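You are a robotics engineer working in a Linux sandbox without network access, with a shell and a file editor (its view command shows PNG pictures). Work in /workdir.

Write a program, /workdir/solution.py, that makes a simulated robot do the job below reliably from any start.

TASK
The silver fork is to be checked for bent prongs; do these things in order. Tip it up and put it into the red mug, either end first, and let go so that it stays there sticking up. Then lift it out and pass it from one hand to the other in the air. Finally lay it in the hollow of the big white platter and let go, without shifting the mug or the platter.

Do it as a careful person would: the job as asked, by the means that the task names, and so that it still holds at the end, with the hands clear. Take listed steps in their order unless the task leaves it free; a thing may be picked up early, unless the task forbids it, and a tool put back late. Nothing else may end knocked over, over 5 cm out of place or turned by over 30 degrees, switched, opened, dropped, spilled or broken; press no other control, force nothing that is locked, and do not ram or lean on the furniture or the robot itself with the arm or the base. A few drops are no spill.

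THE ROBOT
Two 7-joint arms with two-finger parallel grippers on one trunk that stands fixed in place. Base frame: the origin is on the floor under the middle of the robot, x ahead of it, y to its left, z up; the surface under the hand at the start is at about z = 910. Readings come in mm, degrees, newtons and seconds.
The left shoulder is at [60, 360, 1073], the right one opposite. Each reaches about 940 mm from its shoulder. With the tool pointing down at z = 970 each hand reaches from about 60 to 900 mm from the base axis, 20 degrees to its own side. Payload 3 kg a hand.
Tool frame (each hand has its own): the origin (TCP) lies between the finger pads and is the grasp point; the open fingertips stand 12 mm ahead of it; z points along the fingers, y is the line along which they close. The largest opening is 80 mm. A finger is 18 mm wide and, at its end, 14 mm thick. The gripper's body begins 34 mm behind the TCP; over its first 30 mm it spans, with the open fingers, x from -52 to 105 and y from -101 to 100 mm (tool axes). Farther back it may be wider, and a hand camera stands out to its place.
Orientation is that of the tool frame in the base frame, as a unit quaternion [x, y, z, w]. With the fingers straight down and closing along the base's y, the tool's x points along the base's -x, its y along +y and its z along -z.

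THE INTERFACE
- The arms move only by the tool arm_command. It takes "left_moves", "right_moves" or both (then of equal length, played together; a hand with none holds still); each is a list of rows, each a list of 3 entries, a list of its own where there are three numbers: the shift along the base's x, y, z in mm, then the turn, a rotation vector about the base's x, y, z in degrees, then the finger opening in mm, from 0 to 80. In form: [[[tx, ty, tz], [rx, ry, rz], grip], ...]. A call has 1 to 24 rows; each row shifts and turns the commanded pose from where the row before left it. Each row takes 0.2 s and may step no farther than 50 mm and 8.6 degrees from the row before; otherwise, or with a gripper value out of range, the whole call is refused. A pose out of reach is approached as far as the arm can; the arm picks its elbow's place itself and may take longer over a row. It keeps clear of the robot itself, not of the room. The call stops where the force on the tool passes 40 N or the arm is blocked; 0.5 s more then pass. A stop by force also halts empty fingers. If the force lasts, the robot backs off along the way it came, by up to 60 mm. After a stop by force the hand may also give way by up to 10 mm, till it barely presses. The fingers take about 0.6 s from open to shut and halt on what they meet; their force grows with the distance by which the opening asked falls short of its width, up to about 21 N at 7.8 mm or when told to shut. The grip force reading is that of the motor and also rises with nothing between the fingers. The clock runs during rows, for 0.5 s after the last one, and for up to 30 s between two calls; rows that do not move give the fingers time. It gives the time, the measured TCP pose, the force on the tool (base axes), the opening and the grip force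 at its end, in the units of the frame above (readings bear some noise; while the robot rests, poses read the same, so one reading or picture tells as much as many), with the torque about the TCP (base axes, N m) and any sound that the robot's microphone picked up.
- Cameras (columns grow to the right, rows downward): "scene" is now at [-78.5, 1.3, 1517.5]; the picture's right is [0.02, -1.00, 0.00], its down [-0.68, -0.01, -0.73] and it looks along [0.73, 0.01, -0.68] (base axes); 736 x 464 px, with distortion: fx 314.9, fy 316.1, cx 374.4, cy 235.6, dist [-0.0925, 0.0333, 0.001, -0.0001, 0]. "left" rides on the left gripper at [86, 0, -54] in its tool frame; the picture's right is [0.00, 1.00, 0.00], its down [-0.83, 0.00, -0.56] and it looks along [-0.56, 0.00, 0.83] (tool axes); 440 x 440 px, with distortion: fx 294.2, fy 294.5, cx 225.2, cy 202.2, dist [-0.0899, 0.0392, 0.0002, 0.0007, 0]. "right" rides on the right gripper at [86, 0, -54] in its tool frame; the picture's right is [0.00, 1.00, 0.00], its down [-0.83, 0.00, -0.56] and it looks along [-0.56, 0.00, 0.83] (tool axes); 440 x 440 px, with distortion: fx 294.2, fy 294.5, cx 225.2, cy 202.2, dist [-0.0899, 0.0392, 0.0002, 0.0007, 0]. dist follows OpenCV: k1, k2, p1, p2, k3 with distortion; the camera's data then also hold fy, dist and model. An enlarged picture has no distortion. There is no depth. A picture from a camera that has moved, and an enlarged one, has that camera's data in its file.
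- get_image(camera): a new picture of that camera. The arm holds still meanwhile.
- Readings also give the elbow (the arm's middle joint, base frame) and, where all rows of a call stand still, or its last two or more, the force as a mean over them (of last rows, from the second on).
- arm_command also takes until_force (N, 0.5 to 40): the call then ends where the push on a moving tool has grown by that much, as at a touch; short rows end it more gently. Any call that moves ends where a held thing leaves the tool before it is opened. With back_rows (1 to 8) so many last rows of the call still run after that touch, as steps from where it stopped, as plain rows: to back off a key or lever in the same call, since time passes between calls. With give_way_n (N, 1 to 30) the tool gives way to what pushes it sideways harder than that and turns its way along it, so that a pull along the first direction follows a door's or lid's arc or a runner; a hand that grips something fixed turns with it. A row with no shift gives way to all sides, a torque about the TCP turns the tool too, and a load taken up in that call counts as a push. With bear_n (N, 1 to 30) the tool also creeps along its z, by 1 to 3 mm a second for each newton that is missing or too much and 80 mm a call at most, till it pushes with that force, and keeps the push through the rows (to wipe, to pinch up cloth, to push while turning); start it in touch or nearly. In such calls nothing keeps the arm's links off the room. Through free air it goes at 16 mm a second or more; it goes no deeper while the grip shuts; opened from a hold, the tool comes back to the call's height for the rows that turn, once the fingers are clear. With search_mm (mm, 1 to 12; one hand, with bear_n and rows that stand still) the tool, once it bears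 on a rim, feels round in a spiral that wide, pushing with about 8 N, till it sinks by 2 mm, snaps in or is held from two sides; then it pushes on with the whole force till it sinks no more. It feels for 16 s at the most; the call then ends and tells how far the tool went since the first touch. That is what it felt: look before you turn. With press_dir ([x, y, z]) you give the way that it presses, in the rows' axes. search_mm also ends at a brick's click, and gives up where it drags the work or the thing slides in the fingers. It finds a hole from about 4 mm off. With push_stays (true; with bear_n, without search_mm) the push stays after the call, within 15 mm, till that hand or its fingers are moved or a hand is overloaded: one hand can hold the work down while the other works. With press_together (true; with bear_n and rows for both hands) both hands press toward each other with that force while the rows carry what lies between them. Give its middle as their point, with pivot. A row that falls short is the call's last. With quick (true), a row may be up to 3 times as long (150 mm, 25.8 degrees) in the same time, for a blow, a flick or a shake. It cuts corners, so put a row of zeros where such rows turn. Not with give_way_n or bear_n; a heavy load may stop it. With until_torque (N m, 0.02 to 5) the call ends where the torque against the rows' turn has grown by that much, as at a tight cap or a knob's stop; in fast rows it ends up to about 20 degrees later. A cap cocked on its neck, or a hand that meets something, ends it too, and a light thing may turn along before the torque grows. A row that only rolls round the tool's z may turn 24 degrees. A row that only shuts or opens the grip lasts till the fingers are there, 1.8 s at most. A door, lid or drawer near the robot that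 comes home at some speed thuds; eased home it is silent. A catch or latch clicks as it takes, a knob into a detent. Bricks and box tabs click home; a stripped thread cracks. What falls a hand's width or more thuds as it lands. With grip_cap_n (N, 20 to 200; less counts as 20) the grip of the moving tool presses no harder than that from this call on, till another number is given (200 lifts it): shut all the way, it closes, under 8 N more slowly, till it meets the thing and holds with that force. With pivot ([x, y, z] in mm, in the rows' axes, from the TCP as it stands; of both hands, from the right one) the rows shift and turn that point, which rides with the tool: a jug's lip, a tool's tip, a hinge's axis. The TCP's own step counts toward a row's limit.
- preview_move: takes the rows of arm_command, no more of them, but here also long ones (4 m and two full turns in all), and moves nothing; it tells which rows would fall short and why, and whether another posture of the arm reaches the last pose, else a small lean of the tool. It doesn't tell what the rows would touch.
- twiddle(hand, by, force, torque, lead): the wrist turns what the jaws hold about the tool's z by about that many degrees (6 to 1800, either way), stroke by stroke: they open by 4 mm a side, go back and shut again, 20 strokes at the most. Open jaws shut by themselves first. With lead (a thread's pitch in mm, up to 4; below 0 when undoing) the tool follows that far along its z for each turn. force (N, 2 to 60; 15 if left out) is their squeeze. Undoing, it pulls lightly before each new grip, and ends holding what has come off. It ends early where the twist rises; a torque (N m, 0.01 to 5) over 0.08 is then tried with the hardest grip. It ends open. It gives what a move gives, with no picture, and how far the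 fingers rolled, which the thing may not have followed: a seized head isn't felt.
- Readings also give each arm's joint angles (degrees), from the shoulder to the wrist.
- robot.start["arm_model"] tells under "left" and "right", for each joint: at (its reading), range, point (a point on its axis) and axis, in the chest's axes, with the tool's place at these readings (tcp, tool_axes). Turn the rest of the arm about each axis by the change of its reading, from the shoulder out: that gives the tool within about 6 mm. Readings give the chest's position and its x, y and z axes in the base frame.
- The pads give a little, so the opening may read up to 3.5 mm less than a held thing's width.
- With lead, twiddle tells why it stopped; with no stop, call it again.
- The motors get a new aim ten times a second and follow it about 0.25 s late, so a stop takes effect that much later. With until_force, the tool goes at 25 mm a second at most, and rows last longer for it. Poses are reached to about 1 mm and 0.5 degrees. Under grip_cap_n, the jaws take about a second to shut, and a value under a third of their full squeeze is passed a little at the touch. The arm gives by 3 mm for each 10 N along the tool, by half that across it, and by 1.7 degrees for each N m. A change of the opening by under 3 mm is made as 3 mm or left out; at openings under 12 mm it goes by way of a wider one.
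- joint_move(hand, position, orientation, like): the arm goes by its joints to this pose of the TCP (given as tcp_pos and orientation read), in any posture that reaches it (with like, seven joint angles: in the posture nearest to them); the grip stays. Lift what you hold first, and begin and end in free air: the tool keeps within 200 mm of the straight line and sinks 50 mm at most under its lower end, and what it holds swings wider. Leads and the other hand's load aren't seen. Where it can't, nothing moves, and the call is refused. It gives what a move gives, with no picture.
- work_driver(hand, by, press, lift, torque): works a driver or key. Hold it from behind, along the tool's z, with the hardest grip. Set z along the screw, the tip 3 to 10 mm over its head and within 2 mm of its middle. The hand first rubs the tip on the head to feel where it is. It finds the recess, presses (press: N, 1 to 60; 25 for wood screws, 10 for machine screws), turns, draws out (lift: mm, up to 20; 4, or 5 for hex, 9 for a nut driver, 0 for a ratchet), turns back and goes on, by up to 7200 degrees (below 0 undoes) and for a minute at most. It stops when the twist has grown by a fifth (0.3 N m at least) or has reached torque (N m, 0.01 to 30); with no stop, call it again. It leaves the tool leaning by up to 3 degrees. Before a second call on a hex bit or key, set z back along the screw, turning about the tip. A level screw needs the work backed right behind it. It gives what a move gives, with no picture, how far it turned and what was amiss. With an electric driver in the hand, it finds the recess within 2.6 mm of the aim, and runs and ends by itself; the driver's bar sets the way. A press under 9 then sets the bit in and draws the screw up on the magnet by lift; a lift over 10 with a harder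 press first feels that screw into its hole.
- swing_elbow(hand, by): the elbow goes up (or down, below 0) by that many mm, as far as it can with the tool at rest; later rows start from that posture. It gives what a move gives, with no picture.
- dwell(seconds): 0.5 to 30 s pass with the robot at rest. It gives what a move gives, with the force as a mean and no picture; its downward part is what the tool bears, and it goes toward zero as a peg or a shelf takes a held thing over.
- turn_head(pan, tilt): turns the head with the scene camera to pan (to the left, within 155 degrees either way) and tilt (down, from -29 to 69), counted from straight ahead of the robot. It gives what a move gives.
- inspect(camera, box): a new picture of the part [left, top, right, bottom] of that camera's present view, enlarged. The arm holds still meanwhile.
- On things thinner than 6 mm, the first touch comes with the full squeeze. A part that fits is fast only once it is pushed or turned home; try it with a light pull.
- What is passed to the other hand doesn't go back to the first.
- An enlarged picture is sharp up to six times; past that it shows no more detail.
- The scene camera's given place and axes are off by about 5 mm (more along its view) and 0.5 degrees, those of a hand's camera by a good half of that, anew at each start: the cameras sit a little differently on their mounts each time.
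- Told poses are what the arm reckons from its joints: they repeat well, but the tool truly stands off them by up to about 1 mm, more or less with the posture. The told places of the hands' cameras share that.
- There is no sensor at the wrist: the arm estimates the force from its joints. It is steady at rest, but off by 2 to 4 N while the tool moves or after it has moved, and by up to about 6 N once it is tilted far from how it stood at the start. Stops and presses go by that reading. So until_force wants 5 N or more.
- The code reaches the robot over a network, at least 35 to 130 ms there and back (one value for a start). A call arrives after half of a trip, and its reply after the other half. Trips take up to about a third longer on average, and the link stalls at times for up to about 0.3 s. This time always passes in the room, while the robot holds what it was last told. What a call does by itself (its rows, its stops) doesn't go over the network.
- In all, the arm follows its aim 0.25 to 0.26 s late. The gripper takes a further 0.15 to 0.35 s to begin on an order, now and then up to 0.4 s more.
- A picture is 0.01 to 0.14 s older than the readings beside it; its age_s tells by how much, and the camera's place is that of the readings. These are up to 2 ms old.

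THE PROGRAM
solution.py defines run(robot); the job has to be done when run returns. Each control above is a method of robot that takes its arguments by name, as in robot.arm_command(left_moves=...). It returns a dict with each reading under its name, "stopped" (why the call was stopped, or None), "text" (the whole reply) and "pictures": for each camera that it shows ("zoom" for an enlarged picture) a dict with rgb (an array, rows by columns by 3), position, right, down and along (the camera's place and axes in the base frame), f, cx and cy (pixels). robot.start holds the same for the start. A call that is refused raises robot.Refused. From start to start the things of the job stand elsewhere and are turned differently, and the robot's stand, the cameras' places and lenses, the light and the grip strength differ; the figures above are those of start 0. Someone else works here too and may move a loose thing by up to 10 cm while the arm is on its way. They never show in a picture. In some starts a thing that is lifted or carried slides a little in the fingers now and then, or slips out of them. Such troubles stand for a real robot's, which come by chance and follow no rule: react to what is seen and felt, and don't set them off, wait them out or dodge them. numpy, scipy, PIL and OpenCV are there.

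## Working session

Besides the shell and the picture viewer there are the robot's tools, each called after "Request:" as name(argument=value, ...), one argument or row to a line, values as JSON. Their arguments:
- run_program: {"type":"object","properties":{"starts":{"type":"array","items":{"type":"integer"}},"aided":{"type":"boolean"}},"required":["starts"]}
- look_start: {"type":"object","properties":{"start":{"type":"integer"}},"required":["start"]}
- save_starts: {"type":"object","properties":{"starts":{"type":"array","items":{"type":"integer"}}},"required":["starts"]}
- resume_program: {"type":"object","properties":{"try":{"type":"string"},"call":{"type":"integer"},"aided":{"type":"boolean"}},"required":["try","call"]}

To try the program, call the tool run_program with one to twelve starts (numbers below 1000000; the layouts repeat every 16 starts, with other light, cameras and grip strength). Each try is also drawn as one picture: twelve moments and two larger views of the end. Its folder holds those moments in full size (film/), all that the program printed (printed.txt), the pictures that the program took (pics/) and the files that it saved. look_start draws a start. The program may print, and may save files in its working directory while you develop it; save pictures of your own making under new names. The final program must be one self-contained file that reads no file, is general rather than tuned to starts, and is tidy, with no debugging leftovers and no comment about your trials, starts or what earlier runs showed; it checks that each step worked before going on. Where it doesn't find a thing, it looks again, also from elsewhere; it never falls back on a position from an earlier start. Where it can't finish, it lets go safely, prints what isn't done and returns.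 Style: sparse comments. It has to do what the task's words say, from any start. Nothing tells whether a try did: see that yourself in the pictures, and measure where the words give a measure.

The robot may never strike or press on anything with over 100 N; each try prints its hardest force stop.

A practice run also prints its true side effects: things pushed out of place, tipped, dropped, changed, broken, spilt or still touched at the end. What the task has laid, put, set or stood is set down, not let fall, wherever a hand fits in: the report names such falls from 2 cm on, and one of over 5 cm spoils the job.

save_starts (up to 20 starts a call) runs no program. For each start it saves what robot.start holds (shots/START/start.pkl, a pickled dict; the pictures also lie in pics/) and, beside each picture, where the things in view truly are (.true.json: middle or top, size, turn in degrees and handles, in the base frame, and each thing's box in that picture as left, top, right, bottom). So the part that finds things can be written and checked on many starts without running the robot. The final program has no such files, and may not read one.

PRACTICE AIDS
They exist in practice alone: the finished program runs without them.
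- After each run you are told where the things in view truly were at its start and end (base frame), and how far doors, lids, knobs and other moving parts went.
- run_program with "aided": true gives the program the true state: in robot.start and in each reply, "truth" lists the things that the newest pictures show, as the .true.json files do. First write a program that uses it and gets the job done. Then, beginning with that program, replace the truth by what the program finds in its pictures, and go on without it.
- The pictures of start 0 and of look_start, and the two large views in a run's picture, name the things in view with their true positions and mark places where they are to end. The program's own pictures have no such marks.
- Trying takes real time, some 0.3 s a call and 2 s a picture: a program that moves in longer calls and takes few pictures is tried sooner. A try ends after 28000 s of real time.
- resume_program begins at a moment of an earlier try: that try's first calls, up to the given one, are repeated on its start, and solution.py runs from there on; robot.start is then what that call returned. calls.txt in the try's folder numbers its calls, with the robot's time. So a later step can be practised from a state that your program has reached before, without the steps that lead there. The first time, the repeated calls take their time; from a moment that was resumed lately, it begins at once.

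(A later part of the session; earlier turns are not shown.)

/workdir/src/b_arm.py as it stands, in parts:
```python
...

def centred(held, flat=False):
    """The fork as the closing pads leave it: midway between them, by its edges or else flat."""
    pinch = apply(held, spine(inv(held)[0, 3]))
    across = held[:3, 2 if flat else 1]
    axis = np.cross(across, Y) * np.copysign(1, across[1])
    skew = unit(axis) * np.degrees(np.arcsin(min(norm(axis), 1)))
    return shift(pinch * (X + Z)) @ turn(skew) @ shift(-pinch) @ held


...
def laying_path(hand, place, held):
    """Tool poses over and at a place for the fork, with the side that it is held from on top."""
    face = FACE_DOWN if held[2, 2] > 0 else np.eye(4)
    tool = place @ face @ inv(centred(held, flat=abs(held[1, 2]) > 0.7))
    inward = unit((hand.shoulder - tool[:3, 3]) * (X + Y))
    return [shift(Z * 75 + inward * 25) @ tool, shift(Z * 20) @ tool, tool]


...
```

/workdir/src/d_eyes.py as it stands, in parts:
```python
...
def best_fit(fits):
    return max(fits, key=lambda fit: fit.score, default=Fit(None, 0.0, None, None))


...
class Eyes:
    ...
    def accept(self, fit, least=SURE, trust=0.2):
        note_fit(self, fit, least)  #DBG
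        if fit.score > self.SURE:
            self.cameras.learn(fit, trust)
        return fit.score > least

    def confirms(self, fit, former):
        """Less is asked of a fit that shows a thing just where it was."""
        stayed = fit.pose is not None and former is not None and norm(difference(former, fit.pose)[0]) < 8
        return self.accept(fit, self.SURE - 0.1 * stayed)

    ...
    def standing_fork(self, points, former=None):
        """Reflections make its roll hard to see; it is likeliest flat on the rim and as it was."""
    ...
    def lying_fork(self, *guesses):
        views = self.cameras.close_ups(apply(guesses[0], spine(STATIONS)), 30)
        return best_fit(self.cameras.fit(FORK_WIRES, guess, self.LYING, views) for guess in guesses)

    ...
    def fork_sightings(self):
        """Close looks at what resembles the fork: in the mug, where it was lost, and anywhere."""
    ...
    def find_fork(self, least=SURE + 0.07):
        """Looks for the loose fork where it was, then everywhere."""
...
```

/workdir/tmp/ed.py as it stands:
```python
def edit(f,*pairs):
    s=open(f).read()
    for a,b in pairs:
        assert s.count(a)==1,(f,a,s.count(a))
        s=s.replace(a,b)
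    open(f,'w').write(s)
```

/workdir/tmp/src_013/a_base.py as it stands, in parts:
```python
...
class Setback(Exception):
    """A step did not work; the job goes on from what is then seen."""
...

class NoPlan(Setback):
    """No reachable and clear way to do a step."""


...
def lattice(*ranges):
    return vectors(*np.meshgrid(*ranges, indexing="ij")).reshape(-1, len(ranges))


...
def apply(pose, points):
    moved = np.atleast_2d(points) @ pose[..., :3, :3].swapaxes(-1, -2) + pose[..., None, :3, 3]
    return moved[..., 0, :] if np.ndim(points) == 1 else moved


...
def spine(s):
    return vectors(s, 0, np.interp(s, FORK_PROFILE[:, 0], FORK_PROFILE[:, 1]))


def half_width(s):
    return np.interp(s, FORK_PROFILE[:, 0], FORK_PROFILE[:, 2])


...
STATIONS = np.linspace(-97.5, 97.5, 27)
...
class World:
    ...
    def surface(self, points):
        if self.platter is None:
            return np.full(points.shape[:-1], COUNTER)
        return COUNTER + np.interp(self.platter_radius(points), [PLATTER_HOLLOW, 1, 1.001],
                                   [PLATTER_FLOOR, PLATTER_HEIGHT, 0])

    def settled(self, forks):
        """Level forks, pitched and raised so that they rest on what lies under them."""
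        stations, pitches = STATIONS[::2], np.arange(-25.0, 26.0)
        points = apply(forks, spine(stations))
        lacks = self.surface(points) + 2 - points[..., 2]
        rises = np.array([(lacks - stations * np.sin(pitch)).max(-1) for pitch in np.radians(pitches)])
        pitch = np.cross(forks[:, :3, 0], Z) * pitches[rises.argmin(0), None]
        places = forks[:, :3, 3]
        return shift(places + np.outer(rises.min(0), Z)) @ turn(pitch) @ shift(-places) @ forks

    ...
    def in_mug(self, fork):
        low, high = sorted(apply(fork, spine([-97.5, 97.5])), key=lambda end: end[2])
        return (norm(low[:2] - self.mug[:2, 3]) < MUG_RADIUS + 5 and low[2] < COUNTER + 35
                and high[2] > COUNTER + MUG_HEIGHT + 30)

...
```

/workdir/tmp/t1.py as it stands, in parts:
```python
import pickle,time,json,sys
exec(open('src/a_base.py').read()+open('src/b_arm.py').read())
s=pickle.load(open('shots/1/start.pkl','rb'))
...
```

```bash
cd /workdir && cat src/d_eyes.py
```

```text
Fit = namedtuple("Fit", "pose score errors certainty")


class Cameras:
    """Takes pictures and fits outlines to them, learning how each camera sits on its mount."""

    NAMES = ("scene", "left", "right")
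    PLAY = np.array([[4, 4, 7, 0.45, 0.45, 0.45]] + [[1.7, 1.7, 2.5, 0.25, 0.25, 0.25]] * 2)

    def __init__(self, link, world, hands):
        self.link, self.world, self.hands = link, world, {hand.name: hand for hand in hands}
        self.errors = np.zeros((3, 6))
        self.certainty = np.diag(self.PLAY.ravel() ** -2.0)
        self.lenses = {name: View(link.readings["pictures"][name], index)
                       for index, name in enumerate(self.NAMES)}
        self.mounts = {name: inv(hand.pose) @ self.lenses[name].told
                       for name, hand in self.hands.items()}

    def placed(self, view):
        view.pose, view.mug = view.told @ twist(self.errors[view.camera]), self.world.mug
        return view

    def among_arms(self, view):
        view.blockers = np.vstack([hand.body() for hand in self.hands.values()])
        return self.placed(view)

    def picture(self, name):
        picture = self.link.call("get_image", camera=name)["pictures"][name]
        self.lenses[name] = View(picture, self.NAMES.index(name))
        return self.among_arms(View(picture, self.NAMES.index(name)))

    def close_ups(self, points, margin, count=3, names=NAMES):
        """Enlarged pictures of the points, from those cameras that see most of them."""
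        for name, hand in self.hands.items():
            self.lenses[name].told = hand.pose @ self.mounts[name]
        seen = {name: self.among_arms(self.lenses[name]).sees(points) for name in names}
        views = []
        for name in sorted(names, key=lambda name: -seen[name].mean() - 0.15 * (name == "scene"))[:count]:
            if seen[name].mean() > 0.15:
                lens = self.lenses[name]
                around = points[seen[name], None] + np.vstack([np.eye(3), -np.eye(3)]) * margin
                pixels = lens.project(around.reshape(-1, 3)).clip(0, lens.size)
                box = [int(edge) for edge in (*pixels.min(0), *pixels.max(0))]
                picture = self.link.call("inspect", camera=name, box=box)["pictures"]["zoom"]
                views.append(self.among_arms(View(picture, lens.camera)))
        return views

    def refine(self, wires, pose, errors, guess, spread, views, reach):
        """Draws the outline onto the edges, moving the thing and the cameras together."""
        prior, steps = block_diag(np.diag(spread ** -2.0), self.certainty), np.linspace(-2, 2, 25)
        for width in np.geomspace(reach, 0.8, 8):
            offset = np.concatenate([*difference(np.eye(4), inv(guess) @ pose), *(errors - self.errors)])
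            matrix, pull, found = prior.copy(), -prior @ offset, []
            for view in views:
                view.pose = view.told @ twist(errors[view.camera])
                points, tangents, normals = outline(wires, pose, view.eye)
                seen = view.sees_across(points, tangents)
                points, tangents, normals = points[seen], tangents[seen], normals[seen]
                stride = steps * max(width, norm(pose[:3, 3] - view.eye) / view.focal[0])
                trials = points[:, None] + stride[:, None] * normals[:, None]
                votes = view.support(view.edges, trials, tangents[:, None]).clip(0) ** 3
                votes *= np.exp(-steps ** 2 / 2)
                slopes = np.zeros((len(points), 4, 6))
                for index, frame, sign in ((0, pose, 1), (view.camera + 1, view.pose, -1)):
                    levers = np.radians(np.cross(points - frame[:3, 3], normals))
                    slopes[:, index] = sign * np.hstack(np.array([normals, levers]) @ frame[:3, :3])
                slopes = slopes.reshape(-1, 24)
                weighted = slopes.T * votes.max(1) / 3
                matrix += weighted @ slopes
                pull += weighted @ (votes @ stride / (votes.sum(1) + 1e-6))
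                found.extend(votes.max(1))
            change = np.linalg.solve(matrix, pull)
            pose, errors = pose @ twist(change[:6]), errors + change[6:].reshape(3, 6)
        score = np.sum(found) / (len(found) + 20) - offset @ prior @ offset / 600
        return Fit(pose, score, errors, inv(inv(matrix)[6:, 6:]))

    def fit(self, wires, guess, spread, views, pivot=np.zeros(3), blur=2.5):
        """The best pose within spread (shifts, then turns about pivot, in the thing's axes)."""
        def rough_scores(view, poses):
            seen = wires[view.sees_across(*outline(wires, guess, view.eye)[:2])][::3]
            points, tangents, _ = outline(seen, poses, view.eye)
            edges = view.soft_edges(blur, guess[:3, 3])
            return view.support(edges, points, tangents).sum(1) * 3 / len(wires)

        def refined(pose, errors):
            return self.refine(wires, pose, errors, guess, spread, views, blur)

        if not views:
            return best_fit([])
        spread, random = np.array(spread, float), np.random.default_rng(0)
        wires, guess = wires - np.pad(pivot, (0, 5)), guess @ shift(pivot)
        draws = random.normal(size=(1500, 6))
        poses = guess @ twist(draws * spread)
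        scores = sum(rough_scores(self.placed(view), poses) for view in views) - (draws ** 2).sum(1) / 200
        starts = [guess, *best_apart(poses, scores, wires, 5, 2 * blur)]
        fit = best_fit(refined(start, self.errors) for start in starts)

        # Each camera may sit too far off for that to have drawn it in.
        errors, scatter = fit.errors.copy(), 2 * inv(self.certainty) + np.diag(self.PLAY.ravel() / 3) ** 2
        draws = random.multivariate_normal(self.errors.ravel(), scatter, 800).reshape(-1, 3, 6)
        for camera in {view.camera for view in views}:
            scores = sum(rough_scores(view, self.placed(view).pose @ inv(view.told @ twist(draws[:, camera]))
                                      @ fit.pose) for view in views if view.camera == camera)
            errors[camera] = draws[scores.argmax(), camera]
        fit = best_fit([fit, refined(fit.pose, errors)])
        return fit._replace(pose=fit.pose @ shift(-pivot))

    def learn(self, fit, trust=0.2):
        before, after = (1 - trust) * self.certainty, trust * fit.certainty
        self.certainty = before + after
        pull = before @ self.errors.ravel() + after @ fit.errors.ravel()
        self.errors = np.linalg.solve(self.certainty, pull).reshape(3, 6)


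def best_fit(fits):
    return max(fits, key=lambda fit: fit.score, default=Fit(None, 0.0, None, None))


def best_apart(poses, scores, wires, count, distance):
    """The best poses that differ from each other by some distance."""
    order, chosen = np.argsort(-scores)[:4000], []
    marks = apply(poses[order], wires[::7, :3])
    while len(order) and len(chosen) < count:
        chosen.append(poses[order[0]])
        apart = norm(marks - marks[0], axis=-1).max(1) > distance
        order, marks = order[apart], marks[apart]
    return chosen


# ---------------------------------------------------------------- finding things

COUNTER_XS, COUNTER_YS = np.arange(380, 1200, 4), np.arange(-680, 600, 4)
COUNTER_GRID = lattice(COUNTER_XS, COUNTER_YS, [COUNTER])
OVER_MUG = np.vstack([circle(80, 170, np.arange(0, 360, 45)), circle(30, 105, np.arange(0, 360, 90))])
RED, REDDISH, GREEN = (0, 0.42), (0, 0.24), (1, 0.2)

# Probes for a thing's colour: toward the camera, sideways, up, and the weight of finding it there.
MUG_PROBES = np.vstack([lattice([39], [0], [7, 48, 88], [1]), lattice([22], [-32, 32], [7, 48, 88], [1]),
                        lattice([0], [-50, 50], [8, 70], [-1]), [[50, 0, 0, -2], [20, 0, 95, -2]]])
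BOTTLE_PROBES = np.vstack([lattice([15], [-12, 12], [8, 40, 100, 130], [1]), [[0, 0, 175, 2]],
                           lattice([0], [-55, 55], [30, 130], [-1]), [[60, 0, 0, -3], [0, 0, 240, -3]]])


def tinted_place(views, tint, probes):
    """Where an upright thing of that colour stands on the counter, or None."""
    places = COUNTER_GRID[::3]
    scores = np.zeros(len(places))
    for view in views:
        points = apply(upright(*places.T[:2], heading((view.eye - places).T)), probes[:, :3])
        scores += view.sample(view.tinted(*tint), view.project(points)) @ probes[:, 3]
    return shift(places[scores.argmax()]) if scores.max() > 5 else None


def with_handle_found(views, mug):
    """The mug turned so that its handle covers the red seen beside its body."""
    poses = upright(*mug[:2, 3], np.arange(0, 360, 5))
    handles = apply(poses, MUG_HANDLE[1:-1])
    scores = np.zeros(len(poses))
    for view in views:
        sideways = unit(np.cross(Z, view.eye - mug[:3, 3]))
        beside = np.abs((handles - mug[:3, 3]) @ sideways) > MUG_RADIUS + 1
        red = view.sample(view.tinted(*REDDISH), view.project(handles))
        scores += ((red - 0.35) * beside * view.sees(handles)).sum(1)
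    return poses[(scores + np.roll(scores, 1) + np.roll(scores, -1)).argmax()]


def search(views, sketch, points, count, poses_through, blur, beyond=None):
    """Poses that put the sketch on some edge, and their scores. Edges that run on beyond count against."""
    def rated(view, poses):
        scores = view.score(fine[view], sketch, poses)
        return scores if beyond is None else scores - view.score(coarse[view], beyond, poses).clip(0)

    fine, coarse = ({view: view.soft_edges(blur * factor, points.mean(0)) for view in views}
                    for factor in (1, 3))
    poses = []
    for view in views:
        seeds, headings = view.lines(fine[view], points, count)
        for first in range(0, len(seeds), 400):
            some = poses_through(seeds[first:first + 400], headings[first:first + 400])
            poses.extend(some[np.argsort(-rated(view, some))[:300]])
    poses = np.reshape(poses, (-1, 4, 4))
    scores = [rated(view, poses).clip(0) for view in views]
    return poses, np.mean(scores, 0) + np.max(scores, 0) / 2


def guess_platters(views):
    rim = PLATTER_WIRES[:len(PLATTER_WIRES) // 2:2]
    from_rim = inv(shift(rim[:, :3] * (X + Y)) @ turn(vectors(0, 0, heading(rim[:, 3:6].T))))

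    def poses_through(seeds, headings):
        return np.vstack([upright(*seeds.T[:2], headings + half) @ offset
                          for half in (0, 180) for offset in from_rim])

    sketch = PLATTER_WIRES[::3]
    poses, scores = search(views, sketch, COUNTER_GRID + Z * rim[0, 2], 300, poses_through, 5)
    return best_apart(poses, scores, np.zeros((1, 3)), 3, 40)


def guess_forks(views, world, places):
    def poses_through(seeds, headings):
        return world.settled(np.vstack([
            upright(*seeds.T[:2], headings + half + skew) @ shift(X * 45) @ turn(X * roll)
            for half, skew, roll in product((0, 180), (-10, -5, 0, 5, 10), (0, 180))]))

    points = vectors(*places.T[:2], world.surface(places) + 5)
    poses, scores = search(views, FORK_SKETCH, points, 3000, poses_through, 2.5, BEYOND_FORK)
    return best_apart(poses, scores, FORK_SKETCH, 12, 45)


def lookalikes(world, fork):
    """The lying fork turned over, turned round and moved along itself."""
    alongs, yaws, rolls = lattice((-14, 0, 14), (0, 180), (0, 180)).T
    level = upright(*fork[:2, 3], heading(fork[:, 0]) + yaws)
    return world.settled(level @ shift(np.outer(alongs, X)) @ turn(np.outer(rolls, X)))


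def sketch_scores(views, sketch, poses):
    middle = poses[:, :3, 3].mean(0)
    return sum((view.score(view.soft_edges(3, middle), sketch, poses) for view in views), np.zeros(len(poses)))


def guess_standing_forks(views, mug):
    bearings, poses = np.arange(0, 360, 4), []
    for roll, foot, skew in product(range(0, 360, 45), (31, 24, 12, 0), (-16, -8, 0, 8, 16)):
        forks = shift(-Z * 2.5) @ leaning_fork(mug, bearings, roll, foot)
        necks = apply(forks, spine(-10))
        poses.extend(shift(necks) @ turn(Z * skew) @ shift(-necks) @ forks)
    poses = np.array(poses)
    scores = sketch_scores(views, HANDLE_SKETCH, poses)
    faces = np.where(np.abs(poses[:, 2, 1]) < 0.01, np.sign(poses[:, 2, 2]), 0)
    return [pose for face in (-1, 0, 1)
            for pose in best_apart(poses[faces == face], scores[faces == face], FORK_WIRES, 2, 12)]


def from_above(views, sigma):
    colours = [view.sample(blurred(view.rgb, sigma), view.project(COUNTER_GRID)) for view in views]
    return np.max(colours, 0).reshape(len(COUNTER_XS), -1, 3)


def towel_corners(views):
    """The corners of the largest patch with green stripes."""
    green = np.log(from_above(views, 1.5) + 25) @ [-1, 2, -1]
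    striped = ndimage.grey_closing(green, 11) - ndimage.grey_opening(green, 11) > 0.07
    patches = ndimage.label(ndimage.binary_opening(striped, np.ones((21, 21))))[0].ravel()
    if not patches.any():
        return np.zeros((2, 2))
    places = COUNTER_GRID[patches == np.bincount(patches[patches > 0]).argmax(), :2]
    return np.percentile(places, [0.5, 99.5], axis=0)


def open_spots(views, world):
    """Places with bare counter for a fork's length all round."""
    brightness = from_above(views, 5).min(-1)
    bright = ndimage.binary_closing(brightness > 0.45 * np.percentile(brightness, 65), iterations=3)
    bare = bright & ~world.on_towel(COUNTER_GRID).reshape(bright.shape)
    room = ndimage.distance_transform_edt(bare, sampling=4).ravel()
    coarse = (COUNTER_GRID[:, :2] % 40 == 0).all(1)
    return COUNTER_GRID[coarse & (room >= min(120, room[coarse].max()))]


class Eyes:
    """Keeps the world up to date. Each find_ method tells whether the thing was seen."""

    SURE = 0.5
    LYING, STANDING, HELD = [4, 3, 1.5, 3, 1.5, 3], [1.5, 3, 3, 12, 3, 3], [5, 0.7, 2.5, 4, 6, 1.5]

    def __init__(self, link, world, hands):
        self.link, self.world = link, world
        self.cameras = Cameras(link, world, hands)
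        self.views, self.overview_time = [], None
        for hand in hands:
            if hand.width > 78:
                own = [self.cameras.lenses[hand.name]]
                self.accept(self.cameras.fit(FINGER_WIRES, hand.pose, [0.1] * 6, own, blur=1), trust=0.5)

    def accept(self, fit, least=SURE, trust=0.2):
        note_fit(self, fit, least)  #DBG
        if fit.score > self.SURE:
            self.cameras.learn(fit, trust)
        return fit.score > least

    def confirms(self, fit, former):
        """Less is asked of a fit that shows a thing just where it was."""
        stayed = fit.pose is not None and former is not None and norm(difference(former, fit.pose)[0]) < 8
        return self.accept(fit, self.SURE - 0.1 * stayed)

    def turn_head(self, pan, tilt):
        self.link.call("turn_head", pan=pan, tilt=tilt)
        self.cameras.picture("scene")

    def overview(self):
        """Pictures of the whole counter, taken anew whenever the robot has moved."""
        if self.overview_time != self.link.readings["time"]:
            self.overview_time = self.link.readings["time"]
            self.views = [self.cameras.picture(name) for name in ("left", "right")]
            for ys in ([-520, -230, 60], [-140, 150, 440]):
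                half = lattice([480, 800, 1120], ys, [COUNTER + 40])
                self.views += self.cameras.close_ups(half, 60, names=["scene"])
        return [self.cameras.placed(view) for view in self.views]

    def find_room(self):
        views = self.overview()
        self.world.bottle = tinted_place(views, GREEN, BOTTLE_PROBES)
        head_views = [view for view in views if view.camera == 0] or views
        self.world.towel_corners = towel_corners(head_views)
        self.world.spots = open_spots(head_views, self.world)

    def find_mug(self):
        def look_at(guess, count):
            if guess is None:
                return False
            former, self.world.mug = self.world.mug, guess
            views = self.cameras.close_ups(apply(guess, MUG_WIRES[:, :3]), 55, count)
            fit = self.cameras.fit(MUG_WIRES, guess, [6, 6, 0.3, 0.1, 0.1, 0.1], views, blur=3)
            if not self.confirms(fit, former):
                self.world.mug = former
                return False
            self.world.mug = fit.pose
            if former is None or norm(difference(former, fit.pose)[0]) > 6:
                self.world.mug = with_handle_found(map(self.cameras.placed, views), fit.pose)
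            return True

        tag('mug')  #DBG
        return look_at(self.world.mug, 1) or look_at(tinted_place(self.overview(), RED, MUG_PROBES), 3)

    def find_platter(self):
        def fitted(guess, views):
            return self.cameras.fit(PLATTER_WIRES, guess, [7, 7, 0.3, 0.1, 0.1, 4], views, blur=4)

        def look_at(guess, least):
            if guess is None:
                return False
            fit = fitted(guess, self.cameras.close_ups(apply(guess, PLATTER_WIRES[:, :3]), 30))
            found = self.accept(fit, least)
            if found:
                self.world.platter = fit.pose
            return found

        tag('platter')  #DBG
        if look_at(self.world.platter, self.SURE):
            return True
        views = self.overview()
        rough = best_fit(fitted(guess, views) for guess in guess_platters(views))
        return look_at(rough.pose, self.SURE - 0.05)

    def standing_fork(self, points, former=None):
        """Reflections make its roll hard to see; it is likeliest flat on the rim and as it was."""
        def likelihood(fit):
            same = 0 if former is None else fit.pose[:3, 2] @ former[:3, 2]
            return fit.score - 0.3 * abs(fit.pose[2, 1]) + 0.05 * same

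        views = self.cameras.close_ups(points, 30)
        if not views:
            return best_fit([])
        guesses = guess_standing_forks(views, self.world.mug) + ([] if former is None else [former])
        fits = [self.cameras.fit(FORK_WIRES, guess, self.STANDING, views, spine(-30)) for guess in guesses]
        note_standing(fits, likelihood)  #DBG
        return max(fits, key=likelihood)

    def lying_fork(self, *guesses):
        views = self.cameras.close_ups(apply(guesses[0], spine(STATIONS)), 30)
        return best_fit(self.cameras.fit(FORK_WIRES, guess, self.LYING, views) for guess in guesses)

    def forks_among(self, places, views):
        guesses = guess_forks(views, self.world, places) if views else []
        roughs = [self.cameras.fit(FORK_WIRES, guess, self.LYING, views) for guess in guesses]
        note_fits(sorted(roughs, key=lambda fit: -fit.score)[:4])  #DBG
        for rough in sorted(roughs, key=lambda fit: -fit.score)[:3]:
            yield self.lying_fork(rough.pose, *lookalikes(self.world, rough.pose))

    def fork_sightings(self):
        """Close looks at what resembles the fork: in the mug, where it was lost, and anywhere."""
        yield self.standing_fork(apply(self.world.mug, OVER_MUG))
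        if self.world.fork_lost_at is not None:
            nearest = np.argsort(norm((COUNTER_GRID - self.world.fork_lost_at)[:, :2], axis=1))
            places = COUNTER_GRID[nearest[:7000]]
            yield from self.forks_among(places, self.cameras.close_ups(places[::40], 50))
        yield from self.forks_among(COUNTER_GRID, self.overview())

    def find_fork(self, least=SURE + 0.07):
        """Looks for the loose fork where it was, then everywhere."""
        tag('fork', prior=self.world.fork)  #DBG
        former = self.world.fork
        if former is None:
            found = False
        elif self.world.in_mug(former):
            fit = self.standing_fork(apply(former, spine(STATIONS[:16])), former)
            found = self.confirms(fit, former)
        else:
            fit = self.lying_fork(former)
            found = self.accept(fit, self.SURE + 0.06)
        if not found:
            if former is not None:
                self.world.fork_lost_at = former[:3, 3]
            fit = best_fit([])
            for sighting in self.fork_sightings():
                fit = best_fit([fit, sighting])
                if fit.score > self.SURE + 0.1:
                    break
            found = self.accept(fit, least)
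        if found:
            self.world.fork = fit.pose
        return found

    def find_held_fork(self, hand):
        """Measures how the fork sits in the fingers, in which it may have slid or turned."""
        guess = hand.pose @ centred(hand.held, flat=hand.width < FLAT_WIDTH)
        tag('fork', prior=guess, holder=hand.name)  #DBG
        s = inv(hand.held)[0, 3]
        views = self.cameras.close_ups(apply(guess, spine(STATIONS)), 30)
        fit = self.cameras.fit(FORK_WIRES, guess, self.HELD, views, spine(s))
        if not self.accept(fit, self.SURE + 0.04):
            views = self.cameras.close_ups(apply(guess, spine(STATIONS)), 80)
            along = unit(spine(s + 10) - spine(s - 10))
            slides, sinks, pitches, rolls = lattice(
                np.arange(-36, 37, 4), np.arange(-9, 10, 3), np.arange(-70, 71, 2), (0, 180)).T
            poses = (guess @ shift(spine(s)) @ turn(np.outer(pitches, Y)) @ turn(np.outer(rolls, along))
                     @ shift(np.outer(sinks, Z) - spine(s + slides)))
            scores = sketch_scores(views, FORK_SKETCH, poses)
            fit = best_fit([fit] + [self.cameras.fit(FORK_WIRES, other, self.HELD, views, spine(s))
                                    for other in best_apart(poses, scores, FORK_SKETCH, 4, 10)])
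            if not self.accept(fit, self.SURE - 0.04):
                return False
        hand.held = inv(hand.pose) @ fit.pose
        return True
```

```bash
cd /workdir && cat src/e_job.py
```

```text
# ---------------------------------------------------------------- the job

PICK_GRASPS = grasps((-80, -68, -55, -42, -22, 6, 50), (55, 65, 75, 90, 105, 120), 0)
PICK_SKEWS = (0, -20, 20, -40, 40, -60, 60)
LIFT_GRASPS = grasps((-72, -62, -48, -34), (-110, -90, -75, -55, -38, -20, 0, 20, 38, 55, 75, 100), 1)
TAKE_GRASPS = grasps((-72, -56, -40, -24, -8), (52, 62, 76, 90, 104, 116, 128), 3)

# The left hand's camera, what it looks at (both mirrored for the right), and the head's pan and tilt.
WATCH_POSTS = [([430, 370, 330], [760, -40, 0], (0, 36)),
               ([560, 400, 400], [800, 120, 0], (-12, 40)),
               ([400, 250, 420], [660, 220, 0], (12, 44))]


class Job:
    def __init__(self, robot):
        self.link, self.world = Link(robot), World()
        self.hands = [Hand(self.link, self.world, name) for name in ("left", "right")]
        self.hands[0].other, self.hands[1].other = self.hands[::-1]
        self.eyes = Eyes(self.link, self.world, self.hands)
        self.surveyed = self.stood = self.lifted = self.passed = self.laid = False
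        self.choice, self.failures, self.known_costs = None, Counter(), {}

    @property
    def holder(self):
        return next((hand for hand in self.hands if hand.held is not None), None)

    @cached_property
    def giver(self):
        return max(self.hands, key=lambda hand: norm(hand.shoulder - self.world.platter[:3, 3]))

    @property
    def taker(self):
        return self.giver.other

    # ---- looking

    def park(self, hand, post=WATCH_POSTS[0]):
        eye, target = np.array(post[:2]) * [1, hand.side, 1] + Z * COUNTER
        hand.go(watch_pose(eye, target))

    def survey(self):
        for glance, post in enumerate(WATCH_POSTS):
            for hand in sorted(self.hands, key=lambda hand: hand is self.holder):
                if glance or hand is not self.holder:
                    with suppress(NoPlan):
                        self.park(hand, post)
            self.eyes.turn_head(*post[2])
            if not (glance or self.holder):
                self.eyes.find_room()
            if not self.eyes.find_mug():
                missing = "mug"
            elif not self.eyes.find_platter():
                missing = "platter"
            elif not (self.eyes.find_held_fork(self.holder) if self.holder
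                      else self.eyes.find_fork(Eyes.SURE + 0.07 - 0.02 * glance)):
                missing = "fork"
            else:
                self.surveyed = True
                return
        raise Setback(f"the {missing} is nowhere to be seen")

    def see_fork(self):
        if not (self.eyes.find_held_fork(self.holder) if self.holder else self.eyes.find_fork()):
            raise Setback("the fork is out of sight")

    def see_mug(self):
        if not self.eyes.find_mug():
            raise Setback("the mug is out of sight")

    def see_platter(self):
        if not self.eyes.find_platter():
            raise Setback("the platter is out of sight")

    # ---- parts of steps

    def approach(self, hand, path, options, looks, purpose):
        """Takes the best option's path as far as its second pose, looking again at both."""
        dislikes = [dislike + self.failures[purpose, option] for option, dislike in options.items()]
        paths = [path(*option) for option in options]
        index = hand.head_for(paths, dislikes, purpose)
        option, planned = list(options)[index], paths[index]
        print('PLAN', hand.name, purpose, np.round(option).tolist())  #DBG
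        self.choice, hand.way_out, poses = (purpose, option), planned[:1], planned
        for near in (False, True):
            if near:
                hand.glide(poses[1])
            for look in looks:
                look()
            poses = path(*option)
            offset, rotation = difference(planned[2], poses[2])
            gaps = [self.world.gap(carry(np.array(way), HAND_BALLS)).min() for way in (planned, poses)]
            if norm(offset) > 20 or norm(rotation) > 20 or gaps[1] < min(gaps[0] - 5, 8):
                hand.withdraw()
                return None
        return poses

    def close_on_fork(self, hand, fork):
        opening = hand.opening
        hand.grip(SHUT)
        held = centred(inv(hand.pose) @ fork)
        if not EMPTY_WIDTH < hand.width < 2 * half_width(inv(held)[0, 3]) + 7:
            hand.grip(opening)
            raise Setback(f"the {hand.name} hand missed the fork")
        hand.held, self.world.fork = held, None

    def let_go(self, hand):
        self.world.fork, hand.held = hand.pose @ hand.held, None
        hand.grip(max(OPEN, hand.width + 16))

    def lay(self, hand, place, options, looks, purpose):
        poses = self.approach(hand, lambda *option: laying_path(hand, place(*option), hand.held),
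                              options, looks, purpose)
        if poses:
            hand.glide(shift(Z * 12) @ poses[2])
            hand.settle(20)
            if hand.pose[2, 3] > poses[2][2, 3] + 12.5:
                raise Setback("something is in the way under the fork")
            self.let_go(hand)
            hand.way_out = poses[1::-1]
            hand.withdraw()
        return bool(poses)

    # ---- looking ahead

    def in_platter(self, along, yaw):
        return self.world.platter @ shift([along, 0, PLATTER_FLOOR]) @ turn(Z * yaw)

    def platter_options(self):
        return {(along, yaw + half): (along / 25) ** 2 + (yaw / 55) ** 2 for along, yaw, half
                in product((0, -14, 14, -30, 30), (0, -20, 20, -42, 42, 90), (0, 180))}

    def lay_costs(self, hand, tools):
        """For each grasp, the cost of laying the fork in the platter from it."""
        lays = self.platter_options()
        paths = [laying_path(hand, self.in_platter(*lay), inv(tool))[::2] for lay in lays for tool in tools]
        costs = hand.weigh(paths)[0].reshape(len(lays), -1).T + list(lays.values())
        return costs.min(1).clip(0, 6)

    def take_costs(self):
        key = tuple(self.world.platter[:2, 3] // 25)
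        if key not in self.known_costs:
            self.known_costs[key] = (self.lay_costs(self.taker, TAKE_GRASPS.values())
                                     + [((s + 40) / 40) ** 2 for s, _, _ in TAKE_GRASPS])
        return self.known_costs[key]

    def pass_costs(self, tool):
        """The cost of each grasp of the taking hand, given that of the giving hand."""
        gaps = grasp_gaps(tool, np.array(list(TAKE_GRASPS.values())))
        return np.where(gaps > 9, self.take_costs() + 3 * np.exp(-gaps / 10), np.inf)

    def picking_options(self, hand):
        world, fork = self.world, self.world.fork
        if self.passed:
            costs = self.lay_costs(hand, [inv(fork) @ lying_grasp(world, fork, *way) for way in PICK_GRASPS])
        else:
            costs = [(slant - 55) / 35 for _, slant, _ in PICK_GRASPS]
        # On cloth, only the raised neck can be pinched without the cloth.
        best, weight = (-5, 4) if world.on_towel(apply(fork, spine(-42)), 25) else (-42, 1)
        return {(*way, skew): cost + weight * (abs(way[0] - best) / 40 + abs(skew) / 25)
                for (way, cost), skew in product(zip(PICK_GRASPS, costs), PICK_SKEWS)
                if not skew or swings_freely(world, fork, *way, skew)}

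    def lifting_options(self, hand):
        if self.passed or hand is self.taker:
            return {(s, slant, flip): abs(s + 48) / 40 for s, slant, flip in LIFT_GRASPS if abs(slant) > 60}
        return {way: min(self.pass_costs(tool).min(), 8) + ((way[0] + 54) / 40) ** 2 + 2 * seen_end_on(tool)
                for way, tool in LIFT_GRASPS.items()}

    def lift_path(self, fork, *option):
        tool = fork @ LIFT_GRASPS[option]
        return [tool @ shift(-Z * 85), tool @ shift(-Z * 42), tool,
                *way_out_of_mug(self.world.mug, fork, -35, 58) @ tool]

    def standing_options(self):
        leans = list(product(range(0, 360, 15), (0, 180)))
        lifts = dict(sorted(self.lifting_options(self.giver).items(), key=lambda item: item[1])[:30])
        forks = [leaning_fork(self.world.mug, *lean, 30) for lean in leans]
        costs = self.giver.weigh([self.lift_path(fork, *lift) for fork in forks for lift in lifts])[0]
        costs = np.sort(costs.reshape(len(leans), -1) + list(lifts.values()))[:, :3].clip(0, 10) @ [0.6, 0.3, 0.1]
        return {(bearing, roll, foot): cost + (24 - foot) / 20 + 1.5 * (roll == 0)
                for (bearing, roll), cost in zip(leans, costs) for foot in (24, 12, 0)}

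    def hold_out(self):
        """Brings the fork over open counter, turned so that the other hand can take it."""
        give, side, spots = inv(self.giver.held), self.taker.side, self.world.spots
        spot_costs = (norm(spots[:, :2] - [600, -20 * side], axis=1) / 400
                      + 2 * np.exp(-norm(spots - self.world.mug[:3, 3], axis=1) / 80))
        pass_costs = self.pass_costs(give)
        forks, takes, costs = [], [], []
        for index in np.argsort(pass_costs)[:4]:
            take = list(TAKE_GRASPS.values())[index]
            toward = unit(give[:3, 2] - take[:3, 2])
            level = turn(Y * np.degrees(np.arctan2(toward[2], toward[0])))
            for spot, yaw, dip, roll in product(np.argsort(spot_costs)[:13:4], (70, 90, 110),
                                                (-20, 0, 20), (-30, 0, 30, 150, 180, 210)):
                fork = shift(spots[spot]) @ turn(Z * yaw * side) @ turn(Y * dip) @ turn(X * roll) @ level
                forks.append(shift(Z * (110 + 90 * abs(fork[2, 0]))) @ fork)
                takes.append(take)
                costs.append(pass_costs[index] + spot_costs[spot] + 0.2 * abs(fork[2, 1]))
        forks, takes = np.array(forks), np.array(takes)
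        costs = self.taker.weigh(np.stack([forks @ takes @ shift(-Z * 80), forks @ takes], 1))[0] + costs
        self.giver.head_for((forks @ give)[:, None], costs, "hold the fork out")

    # ---- steps

    def pick_up(self, hand):
        def path(*option):
            tool = lying_grasp(self.world, self.world.fork, *option)
            return [shift(Z * height) @ tool for height in (100, 30, 0)]

        self.lifted = False
        self.park(hand.other)
        hand.grip(OPEN)
        poses = self.approach(hand, path, self.picking_options(hand),
                              [self.eyes.find_mug, self.see_fork], "pick up the fork")
        if poses:
            s, _, _, skew = self.choice[1]
            hand.grip(opening_for(s, skew))
            hand.glide(shift(Z * 5) @ poses[2], step=10)
            hand.settle(9, lowest=poses[2][2, 3])
            self.close_on_fork(hand, self.world.fork)
            hand.way_out = poses[:1]
            hand.withdraw()
            self.see_fork()

    def stand_in_mug(self, hand):
        def path(*option):
            fork = leaning_fork(self.world.mug, *option)
            tool = fork @ inv(hand.held)
            return [*way_out_of_mug(self.world.mug, fork, 50, 14, -35) @ tool, tool,
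                    backed_off(tool, fork, 75)]

        looks = [self.see_mug, self.see_fork]
        poses = self.approach(hand, path, self.standing_options(), looks, "stand the fork in the mug")
        if poses:
            above, mouth, inside, down, away = poses
            hand.glide(mouth, inside, step=10)
            hand.way_out = [inside, above]
            hand.glide(down, step=8)
            self.see_mug()
            if not self.world.in_mug(hand.pose @ hand.held):
                raise Mishap("the mug is no longer around the fork")
            self.let_go(hand)
            hand.way_out = [away]
            hand.withdraw()
            self.link.call("dwell", seconds=3)
            if not self.eyes.find_fork():
                self.survey()
            if not self.world.in_mug(self.world.fork):
                raise Setback("the fork did not stay in the mug")
            self.stood = True

    def lift_out(self, hand):
        def path(*option):
            return self.lift_path(self.world.fork, *option)

        self.lifted = self.stood and hand is self.giver
        self.park(hand.other)
        hand.grip(OPEN)
        poses = self.approach(hand, path, self.lifting_options(hand),
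                              [self.eyes.find_mug, self.see_fork], "lift the fork out")
        if poses:
            hand.glide(*poses[1:3], step=10)
            self.close_on_fork(hand, self.world.fork)
            hand.way_out = poses[3:]
            hand.withdraw()
            self.see_fork()

    def hand_over(self, giver):
        def path(*option):
            tool = giver.pose @ giver.held @ TAKE_GRASPS[option]
            return [tool @ shift(-Z * back) for back in (80, 35, 0)]

        taker = giver.other
        self.hold_out()
        self.see_fork()
        taker.grip(OPEN)
        options = dict(zip(TAKE_GRASPS, self.pass_costs(inv(giver.held))))
        poses = self.approach(taker, path, options, [self.see_fork], "take the fork")
        if not poses:
            return self.park(taker)
        taker.glide(*poses[1:], step=10)
        fork = giver.pose @ giver.held
        self.close_on_fork(taker, fork)
        giver.held, giver.way_out = None, [backed_off(giver.pose, fork, 100)]
        giver.grip(OPEN)
        giver.withdraw()
        taker.play(taker.pause(3))
        taker.way_out, self.passed = [], True
        self.see_fork()
        self.park(giver)

    def lay_in_platter(self, hand):
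        looks = [self.see_platter, self.see_fork]
        if self.lay(hand, self.in_platter, self.platter_options(), looks, "lay the fork in the platter"):
            self.park(hand)
            if not (self.eyes.find_platter() and self.eyes.find_fork()):
                self.survey()
            if not self.world.in_hollow(self.world.fork):
                raise Setback("the fork does not lie in the platter's hollow")
            self.laid = True

    def lay_aside(self, hand):
        """Lays the fork on open counter, from where it can be taken by a better grasp."""
        picker = self.taker if self.passed else self.giver
        places = [(x, y, yaw) for x, y, _ in self.world.spots for yaw in range(0, 360, 45)
                  if norm([x - 650, y - 100 * picker.side]) < 250]
        if not places:
            raise NoPlan("there is no open counter")
        forks = upright(*np.transpose(places))
        spheres = carry(forks, FORK_BALLS)
        gaps = np.where(self.world.platter_radius(spheres[..., :3]).min(1) > 1,
                        self.world.thing_gap(spheres), 0)
        costs = picker.weigh([[lying_grasp(self.world, fork, -42, 55, 180)] for fork in forks])[0]
        costs = np.where(gaps > 20, costs.clip(0, 5) + np.exp(-gaps / 50), np.inf)
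        self.lay(hand, upright, dict(zip(places, costs)), [self.see_fork], "lay the fork aside")

    def step(self):
        if not self.surveyed:
            return self.survey()
        hand = self.holder
        if hand is None:
            take = self.lift_out if self.world.in_mug(self.world.fork) else self.pick_up
            hand = self.taker if self.passed else self.giver
            with suppress(NoPlan):
                return take(hand)
            return take(hand.other)
        self.park(hand.other)
        with suppress(NoPlan):
            if self.passed:
                return self.lay_in_platter(hand)
            return self.hand_over(hand) if self.lifted else self.stand_in_mug(hand)
        self.failures[self.choice] += 1
        return self.put_down(hand)

    def put_down(self, hand):
        with suppress(NoPlan):
            return self.lay_aside(hand)
        self.stand_in_mug(hand)

    def recover(self, setback):
        print(f"Trying again: {setback}.")
        if not isinstance(setback, Mishap):
            self.failures[self.choice] += 1
        self.surveyed = False
        for hand in self.hands:
            with suppress(Setback):
                hand.withdraw()

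    def give_up(self):
        with suppress(Setback):
            if self.holder:
                self.put_down(self.holder)
        for hand in self.hands:
            with suppress(Setback):
                if hand.held is not None:
                    hand.way_out = [hand.pose]
                    hand.settle(hand.pose[2, 3] - COUNTER)
                    self.let_go(hand)
                    hand.withdraw()
                self.park(hand)
        steps = {"standing the fork in the mug": self.stood, "passing it to the other hand": self.passed,
                 "laying it in the platter": self.laid}
        print("Not done:", ", ".join(step for step, done in steps.items() if not done))


def run(robot):
    job = Job(robot)
    for _ in range(45):
        try:
            job.step()
        except Setback as setback:
            job.recover(setback)
        if job.laid:
            return
        if sum(job.failures.values()) > 7:
            break
    job.give_up()
```

```bash
cd /workdir && cp -r src tmp/src_016 && ./py - <<'E'
from tmp.ed import edit
edit('src/a_base.py',
('''class NoPlan(Setback):''','''class Unseen(Setback):
    """A thing was looked for from everywhere, in vain."""


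class NoPlan(Setback):'''),
('''        lacks = self.surface(points) + 2 - points[..., 2]
''','''        under_spine = np.maximum(np.abs(forks[:, 2, 1:2]) * half_width(stations), 2)
        lacks = self.surface(points) + under_spine - points[..., 2]
'''))
edit('src/b_arm.py',
('''def centred(held, flat=False):
    """The fork as the closing pads leave it: midway between them, by its edges or else flat."""
''','''def centred(held, flat=None):
    """The fork as the closing pads leave it: midway between them, by its edges or else flat."""
    if flat is None:
        flat = abs(held[1, 2]) > 0.7
'''),
('''inv(centred(held, flat=abs(held[1, 2]) > 0.7))''','''inv(centred(held))'''))
edit('src/d_eyes.py',
('''def lookalikes(world, fork):
    """The lying fork turned over, turned round and moved along itself."""
    alongs, yaws, rolls = lattice((-14, 0, 14), (0, 180), (0, 180)).T
''','''def lookalikes(world, fork, roll):
    """The lying fork rolled to either side, turned round and moved along itself."""
    alongs, yaws, rolls = lattice((0, -14, 14), (0, 180), (roll, roll + 180)).T
'''),
('''    def confirms(self, fit, former):''','''    def confirms(self, fit, former, least=SURE):'''),
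('''        return self.accept(fit, self.SURE - 0.1 * stayed)''','''        return self.accept(fit, least - 0.1 * stayed)'''),
('''        for rough in sorted(roughs, key=lambda fit: -fit.score)[:3]:
            yield self.lying_fork(rough.pose, *lookalikes(self.world, rough.pose))
''','''        for roll, rough in product((0, 90), sorted(roughs, key=lambda fit: -fit.score)[:3]):
            yield self.lying_fork(rough.pose, *lookalikes(self.world, rough.pose, roll))
'''),
('''    def find_fork(self, least=SURE + 0.07):''','''    def find_fork(self, least=SURE + 0.05):'''),
('''        former = self.world.fork
        if former is None:
            found = False
        elif self.world.in_mug(former):
            fit = self.standing_fork(apply(former, spine(STATIONS[:16])), former)
            found = self.confirms(fit, former)
        else:
            fit = self.lying_fork(former)
            found = self.accept(fit, self.SURE + 0.06)
        if not found:
            if former is not None:
                self.world.fork_lost_at = former[:3, 3]
            fit = best_fit([])
            for sighting in self.fork_sightings():
                fit = best_fit([fit, sighting])
                if fit.score > self.SURE + 0.1:
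                    break
            found = self.accept(fit, least)
''','''        former = self.world.fork
        if former is None:
            fit, found = best_fit([]), False
        elif self.world.in_mug(former):
            fit = self.standing_fork(apply(former, spine(STATIONS[:16])), former)
            found = self.confirms(fit, former)
        else:
            fit = self.lying_fork(former)
            found = self.accept(fit, self.SURE + 0.06)
        if not found:
            if former is not None:
                self.world.fork_lost_at = former[:3, 3]
            for sighting in self.fork_sightings():
                fit = best_fit([fit, sighting])
                if fit.score > self.SURE + 0.09:
                    break
            found = self.confirms(fit, former, least)
'''))
edit('src/e_job.py',
('''Eyes.SURE + 0.07 - 0.02 * glance''','''Eyes.SURE + 0.04 - 0.02 * glance'''),
('''raise Setback(f"the {missing} is nowhere to be seen")''','''raise Unseen(f"the {missing} is nowhere to be seen")'''),
('''        if not isinstance(setback, Mishap):
            self.failures[self.choice] += 1
''','''        if isinstance(setback, Unseen):
            self.failures["search"] += 3
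        elif not isinstance(setback, Mishap):
            self.failures[self.choice] += 1
'''))
E
cat src/z_debug.py; cat fake.py | head -80; ./build.sh final; wc -l solution.py
```

```text
# ================================================================ development harness
import pickle as _pickle, time as _time, traceback as _tb
from scipy.optimize import least_squares as _lsq
np.set_printoptions(suppress=True, linewidth=200)
TRUTH, LOG, TAG = {}, [], {}
def fork_moved(before, after):
    return norm(apply(before, FORK_BALLS[:, :3]) - apply(after, FORK_BALLS[:, :3]), axis=1).max()
def tag(name, **k):
    n = TAG.get('n', 0) + 1
    TAG.clear(); TAG.update(name=name, n=n, **k)
def true_fork(f):
    c = np.array(f['centre']); h = np.array(f['handles'][0])
    pts = lattice([-97.5, 97.5], [-12.3, 12.3], [-11, 11])
    def res(e):
        R = Rotation.from_euler('ZYX', e, degrees=True).as_matrix(); z = pts @ R[2] + c[2]
        return np.r_[(R @ [-27.4, 0, -3.6] + c - h), (np.degrees(np.arccos(np.clip(R[2, 2], -1, 1))) - f['tilt']) * 1.5,
                     (e[0] - f['yaw']) * 1.5, z.min() - f['foot_top_z'][0], z.max() - f['foot_top_z'][1], np.sin(np.radians(e[2])) * 3]
    p = np.degrees(np.arcsin(np.clip((h - c)[2] / 27.6, -1, 1)))
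    best = min((_lsq(res, [f['yaw'], p, r]) for r in (1, 179, 70, -70, 120, -120)), key=lambda s: s.cost)
    M = shift(c); M[:3, :3] = Rotation.from_euler('ZYX', best.x, degrees=True).as_matrix()
    return M @ shift(-Z * 11)
def true_poses(T):
    m, p, b = T.get('mug'), T.get('serving platter'), T.get('dish soap')
    return (m and upright(*m['centre'][:2], m['yaw']) @ shift(-X * 18.7), p and upright(*p['centre'][:2], p['yaw']),
            b and upright(*b['centre'][:2], 0), T.get('fork') and true_fork(T['fork']))
def _err(pose):
    if pose is None or not TRUTH: return ''
    m, p, b, f = true_poses(TRUTH); t = dict(mug=m, platter=p, fork=f).get(TAG.get('name'))
    if t is None: return ''
    d = inv(t) @ pose; r = difference(np.eye(4), d)[1]
    if TAG['name'] == 'platter': r[2] = (r[2] + 90) % 180 - 90
    return 'err ' + str(np.r_[d[:3, 3], r].round().astype(int).tolist())
def note_fit(eyes, fit, least):
    if fit.pose is None: return
    p = TAG.get('prior')
    print('   fit', TAG.get('n'), TAG.get('name'), TAG.get('holder', ''), 'OK' if fit.score > least else 'REJECT', round(fit.score, 2), fit.pose[:3, 3].round(), round(heading(fit.pose[:, 0])),
          _err(fit.pose), '' if p is None else f'moved {fork_moved(p, fit.pose):.0f}')
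    FITS.append(dict(tag=dict(TAG), pose=fit.pose, errors=fit.errors, score=fit.score, upto=len(LOG), mug=eyes.world.mug, platter=eyes.world.platter, cam=(eyes.cameras.errors, eyes.cameras.certainty)))
def note_standing(fits, f): pass
def note_fits(fits):
    print('   rough', [(f.pose[:3, 3].round().astype(int).tolist(), int(f.score * 100)) for f in fits if f.pose is not None])
FITS = []
class _Spy:
    def __init__(s, r):
        s.r, s.start, s.Refused, s.n, s.state = r, r.start, r.Refused, 0, {}
        s.note(r.start, 'start')
    def note(s, r, name):
        s.state.update({k: v for k, v in r.items() if k not in ('pictures', 'text', 'truth')})
        fresh = []
        for t in r.get('truth') or []:
            if 'top' in t and t['name'] == 'mug':
                a = np.radians(t['yaw']); t = dict(t, centre=np.round(np.add(t['top'], [18.7 * np.cos(a), 18.7 * np.sin(a), 40]), 1).tolist())
            if 'centre' in t and t['name'] not in fresh:
                o = TRUTH.get(t['name']); fresh.append(t['name'])
                if o and t['name'] != 'fork' and norm(np.subtract(o['centre'], t['centre'])) > 1.5:
                    print('   !! MOVED', t['name'], o['centre'], t['centre'], o.get('yaw'), t.get('yaw'), 'call', s.n, name)
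                TRUTH[t['name']] = t
        for k, p in (r.get('pictures') or {}).items():
            q = dict(p); q['rgb'] = cv2.imencode('.png', p['rgb'])[1]
            LOG.append(dict(call=s.n, cam=s.cam if k == 'zoom' else k, zoom=k == 'zoom', pic=q, tag=dict(TAG), state=dict(s.state), truth=dict(TRUTH), fresh=fresh))
    def __getattr__(s, name):
        def f(**k):
            s.n += 1; s.cam = k.get('camera')
            try: r = getattr(s.r, name)(**k)
            except s.Refused as e: print('  ', s.n, name, 'REFUSED', e); raise
            s.note(r, name)
            if name in ('arm_command', 'joint_move'):
                h = k.get('hand') or ('left' if 'left_moves' in k else 'right'); t = TRUTH.get('fork', {})
                extra = [l for l in r['text'].split('\n') if 'sound' in l or 'heard' in l]
                print('  ', s.n, name[:5], h, 't', r['time'], r[h + '_tcp_pos'], np.round(r[h + '_joint angles']).astype(int).tolist(), 'F', r[h + '_ft_force'], 'w', r[h + '_width'],
                      '| fork', t.get('centre'), t.get('yaw'), t.get('tilt'), (r['stopped'] or '')[:110], *extra)
            return r
        return f
_run = run
import builtins as _b
_out = None
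def print(*a):
    _b.print(*a, file=_out, flush=True)
    if _out and str(a[0]).startswith(('Trying', 'Not done', 'Traceback')): _b.print(str(a[0])[-200:])
def run(robot):
    global _out
    t = _time.process_time(); _out = open('log.txt', 'w')
    try: _run(_Spy(robot))
    except Exception: print(_tb.format_exc())
    finally:
        _pickle.dump(LOG, open('log.pkl', 'wb')); _pickle.dump(FITS, open('fits.pkl', 'wb')); print('cpu', round(_time.process_time() - t), 'pics', len(LOG)); _out.close()
"""Kinematic stand-in robot, to check the planner offline."""
import pickle,json,sys,time,io,contextlib
exec(''.join(open(f'/workdir/src/{n}.py').read() for n in('a_base','b_arm','c_view','e_job')))
np.set_printoptions(suppress=True,linewidth=200)
class Fake:
    class Refused(Exception):pass
    def __init__(s,i):
        s.start=pickle.load(open(f'/workdir/shots/{i}/start.pkl','rb')); s.st={k:v for k,v in s.start.items()}
        s.ch={h:Chain(s.start['arm_model'][h],shift(s.start['chest position'])) for h in('left','right')}
        T={}
        for c in('scene','left','right'):
            for t in json.load(open(f'/workdir/shots/{i}/pics/000_{c}.true.json'))['things']:
                if 'top' in t: T['m']=dict(t,centre=t['top'])
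                else:T[t['name']]=t
        f=lambda n:upright(*T[n]['centre'][:2],T[n]['yaw'])
        s.fork,s.mug,s.platter=f('fork'),f('m'),f('serving platter'); s.n=0; s.bottle=f('dish soap') if 'dish soap' in T else None; s.st['stopped']=None
    def set(s,h,P,q):
        q,c=s.ch[h].solve(P[None],np.array([q],float),15); P=s.ch[h].forward(q)[0][0]
        s.st[h+'_tcp_pos']=P[:3,3].tolist(); s.st[h+'_orientation']=Rotation.from_matrix(P[:3,:3]).as_quat(); s.st[h+'_joint angles']=q[0]
    def joint_move(s,hand,position,orientation,like):
        P=shift(position);P[:3,:3]=Rotation.from_quat(orientation).as_matrix(); s.set(hand,P,like); s.n+=1; return s.st
    def arm_command(s,until_force=None,**k):
        (h,rows),=k.items();h=h[:-6]
        P=shift(s.st[h+'_tcp_pos']);P[:3,:3]=Rotation.from_quat(s.st[h+'_orientation']).as_matrix()
        for d,w,g in rows: P[:3,3]+=d;P[:3,:3]=turn(w)[:3,:3]@P[:3,:3]
        s.set(h,P,s.st[h+'_joint angles']); s.st[h+'_width']=max(g,8); return s.st
    def dwell(s,seconds):return s.st
class Eyes:
    SURE=.5
    def __init__(s,link,world,hands): s.r=link.robot;s.w=world
    def __getattr__(s,n): return lambda *a,**k:True
    def find_room(s,*a):
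        if s.w.mug is not None: return
        s.w.mug,s.w.platter,s.w.fork,s.w.bottle=s.r.mug,s.r.platter,s.r.fork,s.r.bottle
        s.w.spots=lattice(range(640,960,40),range(-400,200,40),[COUNTER])
def trial(r,mode):
    job=Job(r); t=time.time(); out=io.StringIO(); job.stood=mode>0; job.passed=mode>1
    with contextlib.redirect_stdout(out):
        for k in range(13):
            try: job.step()
            except Setback as e: print('SETBACK',e); break
            if job.laid:break
    return job.laid,round(time.time()-t),r.n,out.getvalue()
def one(a):
    i,mode=a; r=Fake(i%16); rng=np.random.default_rng(i)
    while i>=16:
        r=Fake(i%16); n=rng.choice(['fork','mug','platter']); d=unit(rng.normal(size=3)*(X+Y))*rng.uniform(50,100)
        setattr(r,n,shift(d)@getattr(r,n)); r.fork=r.fork@turn(Z*rng.uniform(0,360))
        if mode: r.fork=upright(rng.uniform(600,850),rng.uniform(-150,100 if mode==1 else 200),rng.uniform(0,360))@(FACE_DOWN if rng.random()<.4 else np.eye(4))
        w=World();w.mug,w.platter=r.mug,r.platter; fb=carry(r.fork,FORK_BALLS)
        if w.platter_radius(r.mug[:3,3])<1.5 or r.platter[0,3]>990 or r.mug[0,3]>990: continue
        if mode:
            r.fork=w.settled(r.fork[None])[0]; w.platter=None
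            if w.thing_gap(fb)>3: break
        elif w.thing_gap(fb)>10 and w.platter_radius(fb[:,:3]).min()>1.1: break
    ok,t,n,o=trial(r,mode); import re
    o=re.sub(r'   go \w+ get out.*\n','',o); o=re.sub(r'   go (\w)\w+ (\w+) [a-z ]*?(aside)? ([\d.]+) \[.*\]\n(PLAN [a-z ]*)?',r' \1:\2\3 \4',o).replace(', ',',')
    print(i,'OK' if ok else f'FAIL fork {r.fork[:2,3].round()} {heading(r.fork[:,0]):.0f} up {r.fork[2,2]:.1f} mug {r.mug[:2,3].round()} pl {r.platter[:2,3].round()}',t,o.replace('\n','')[:330],flush=True)
if __name__=='__main__':
    from multiprocessing import Pool
    Pool(2).map(one,[(int(i),int(sys.argv[1])) for i in sys.argv[2:]],1)
1541 solution.py
```

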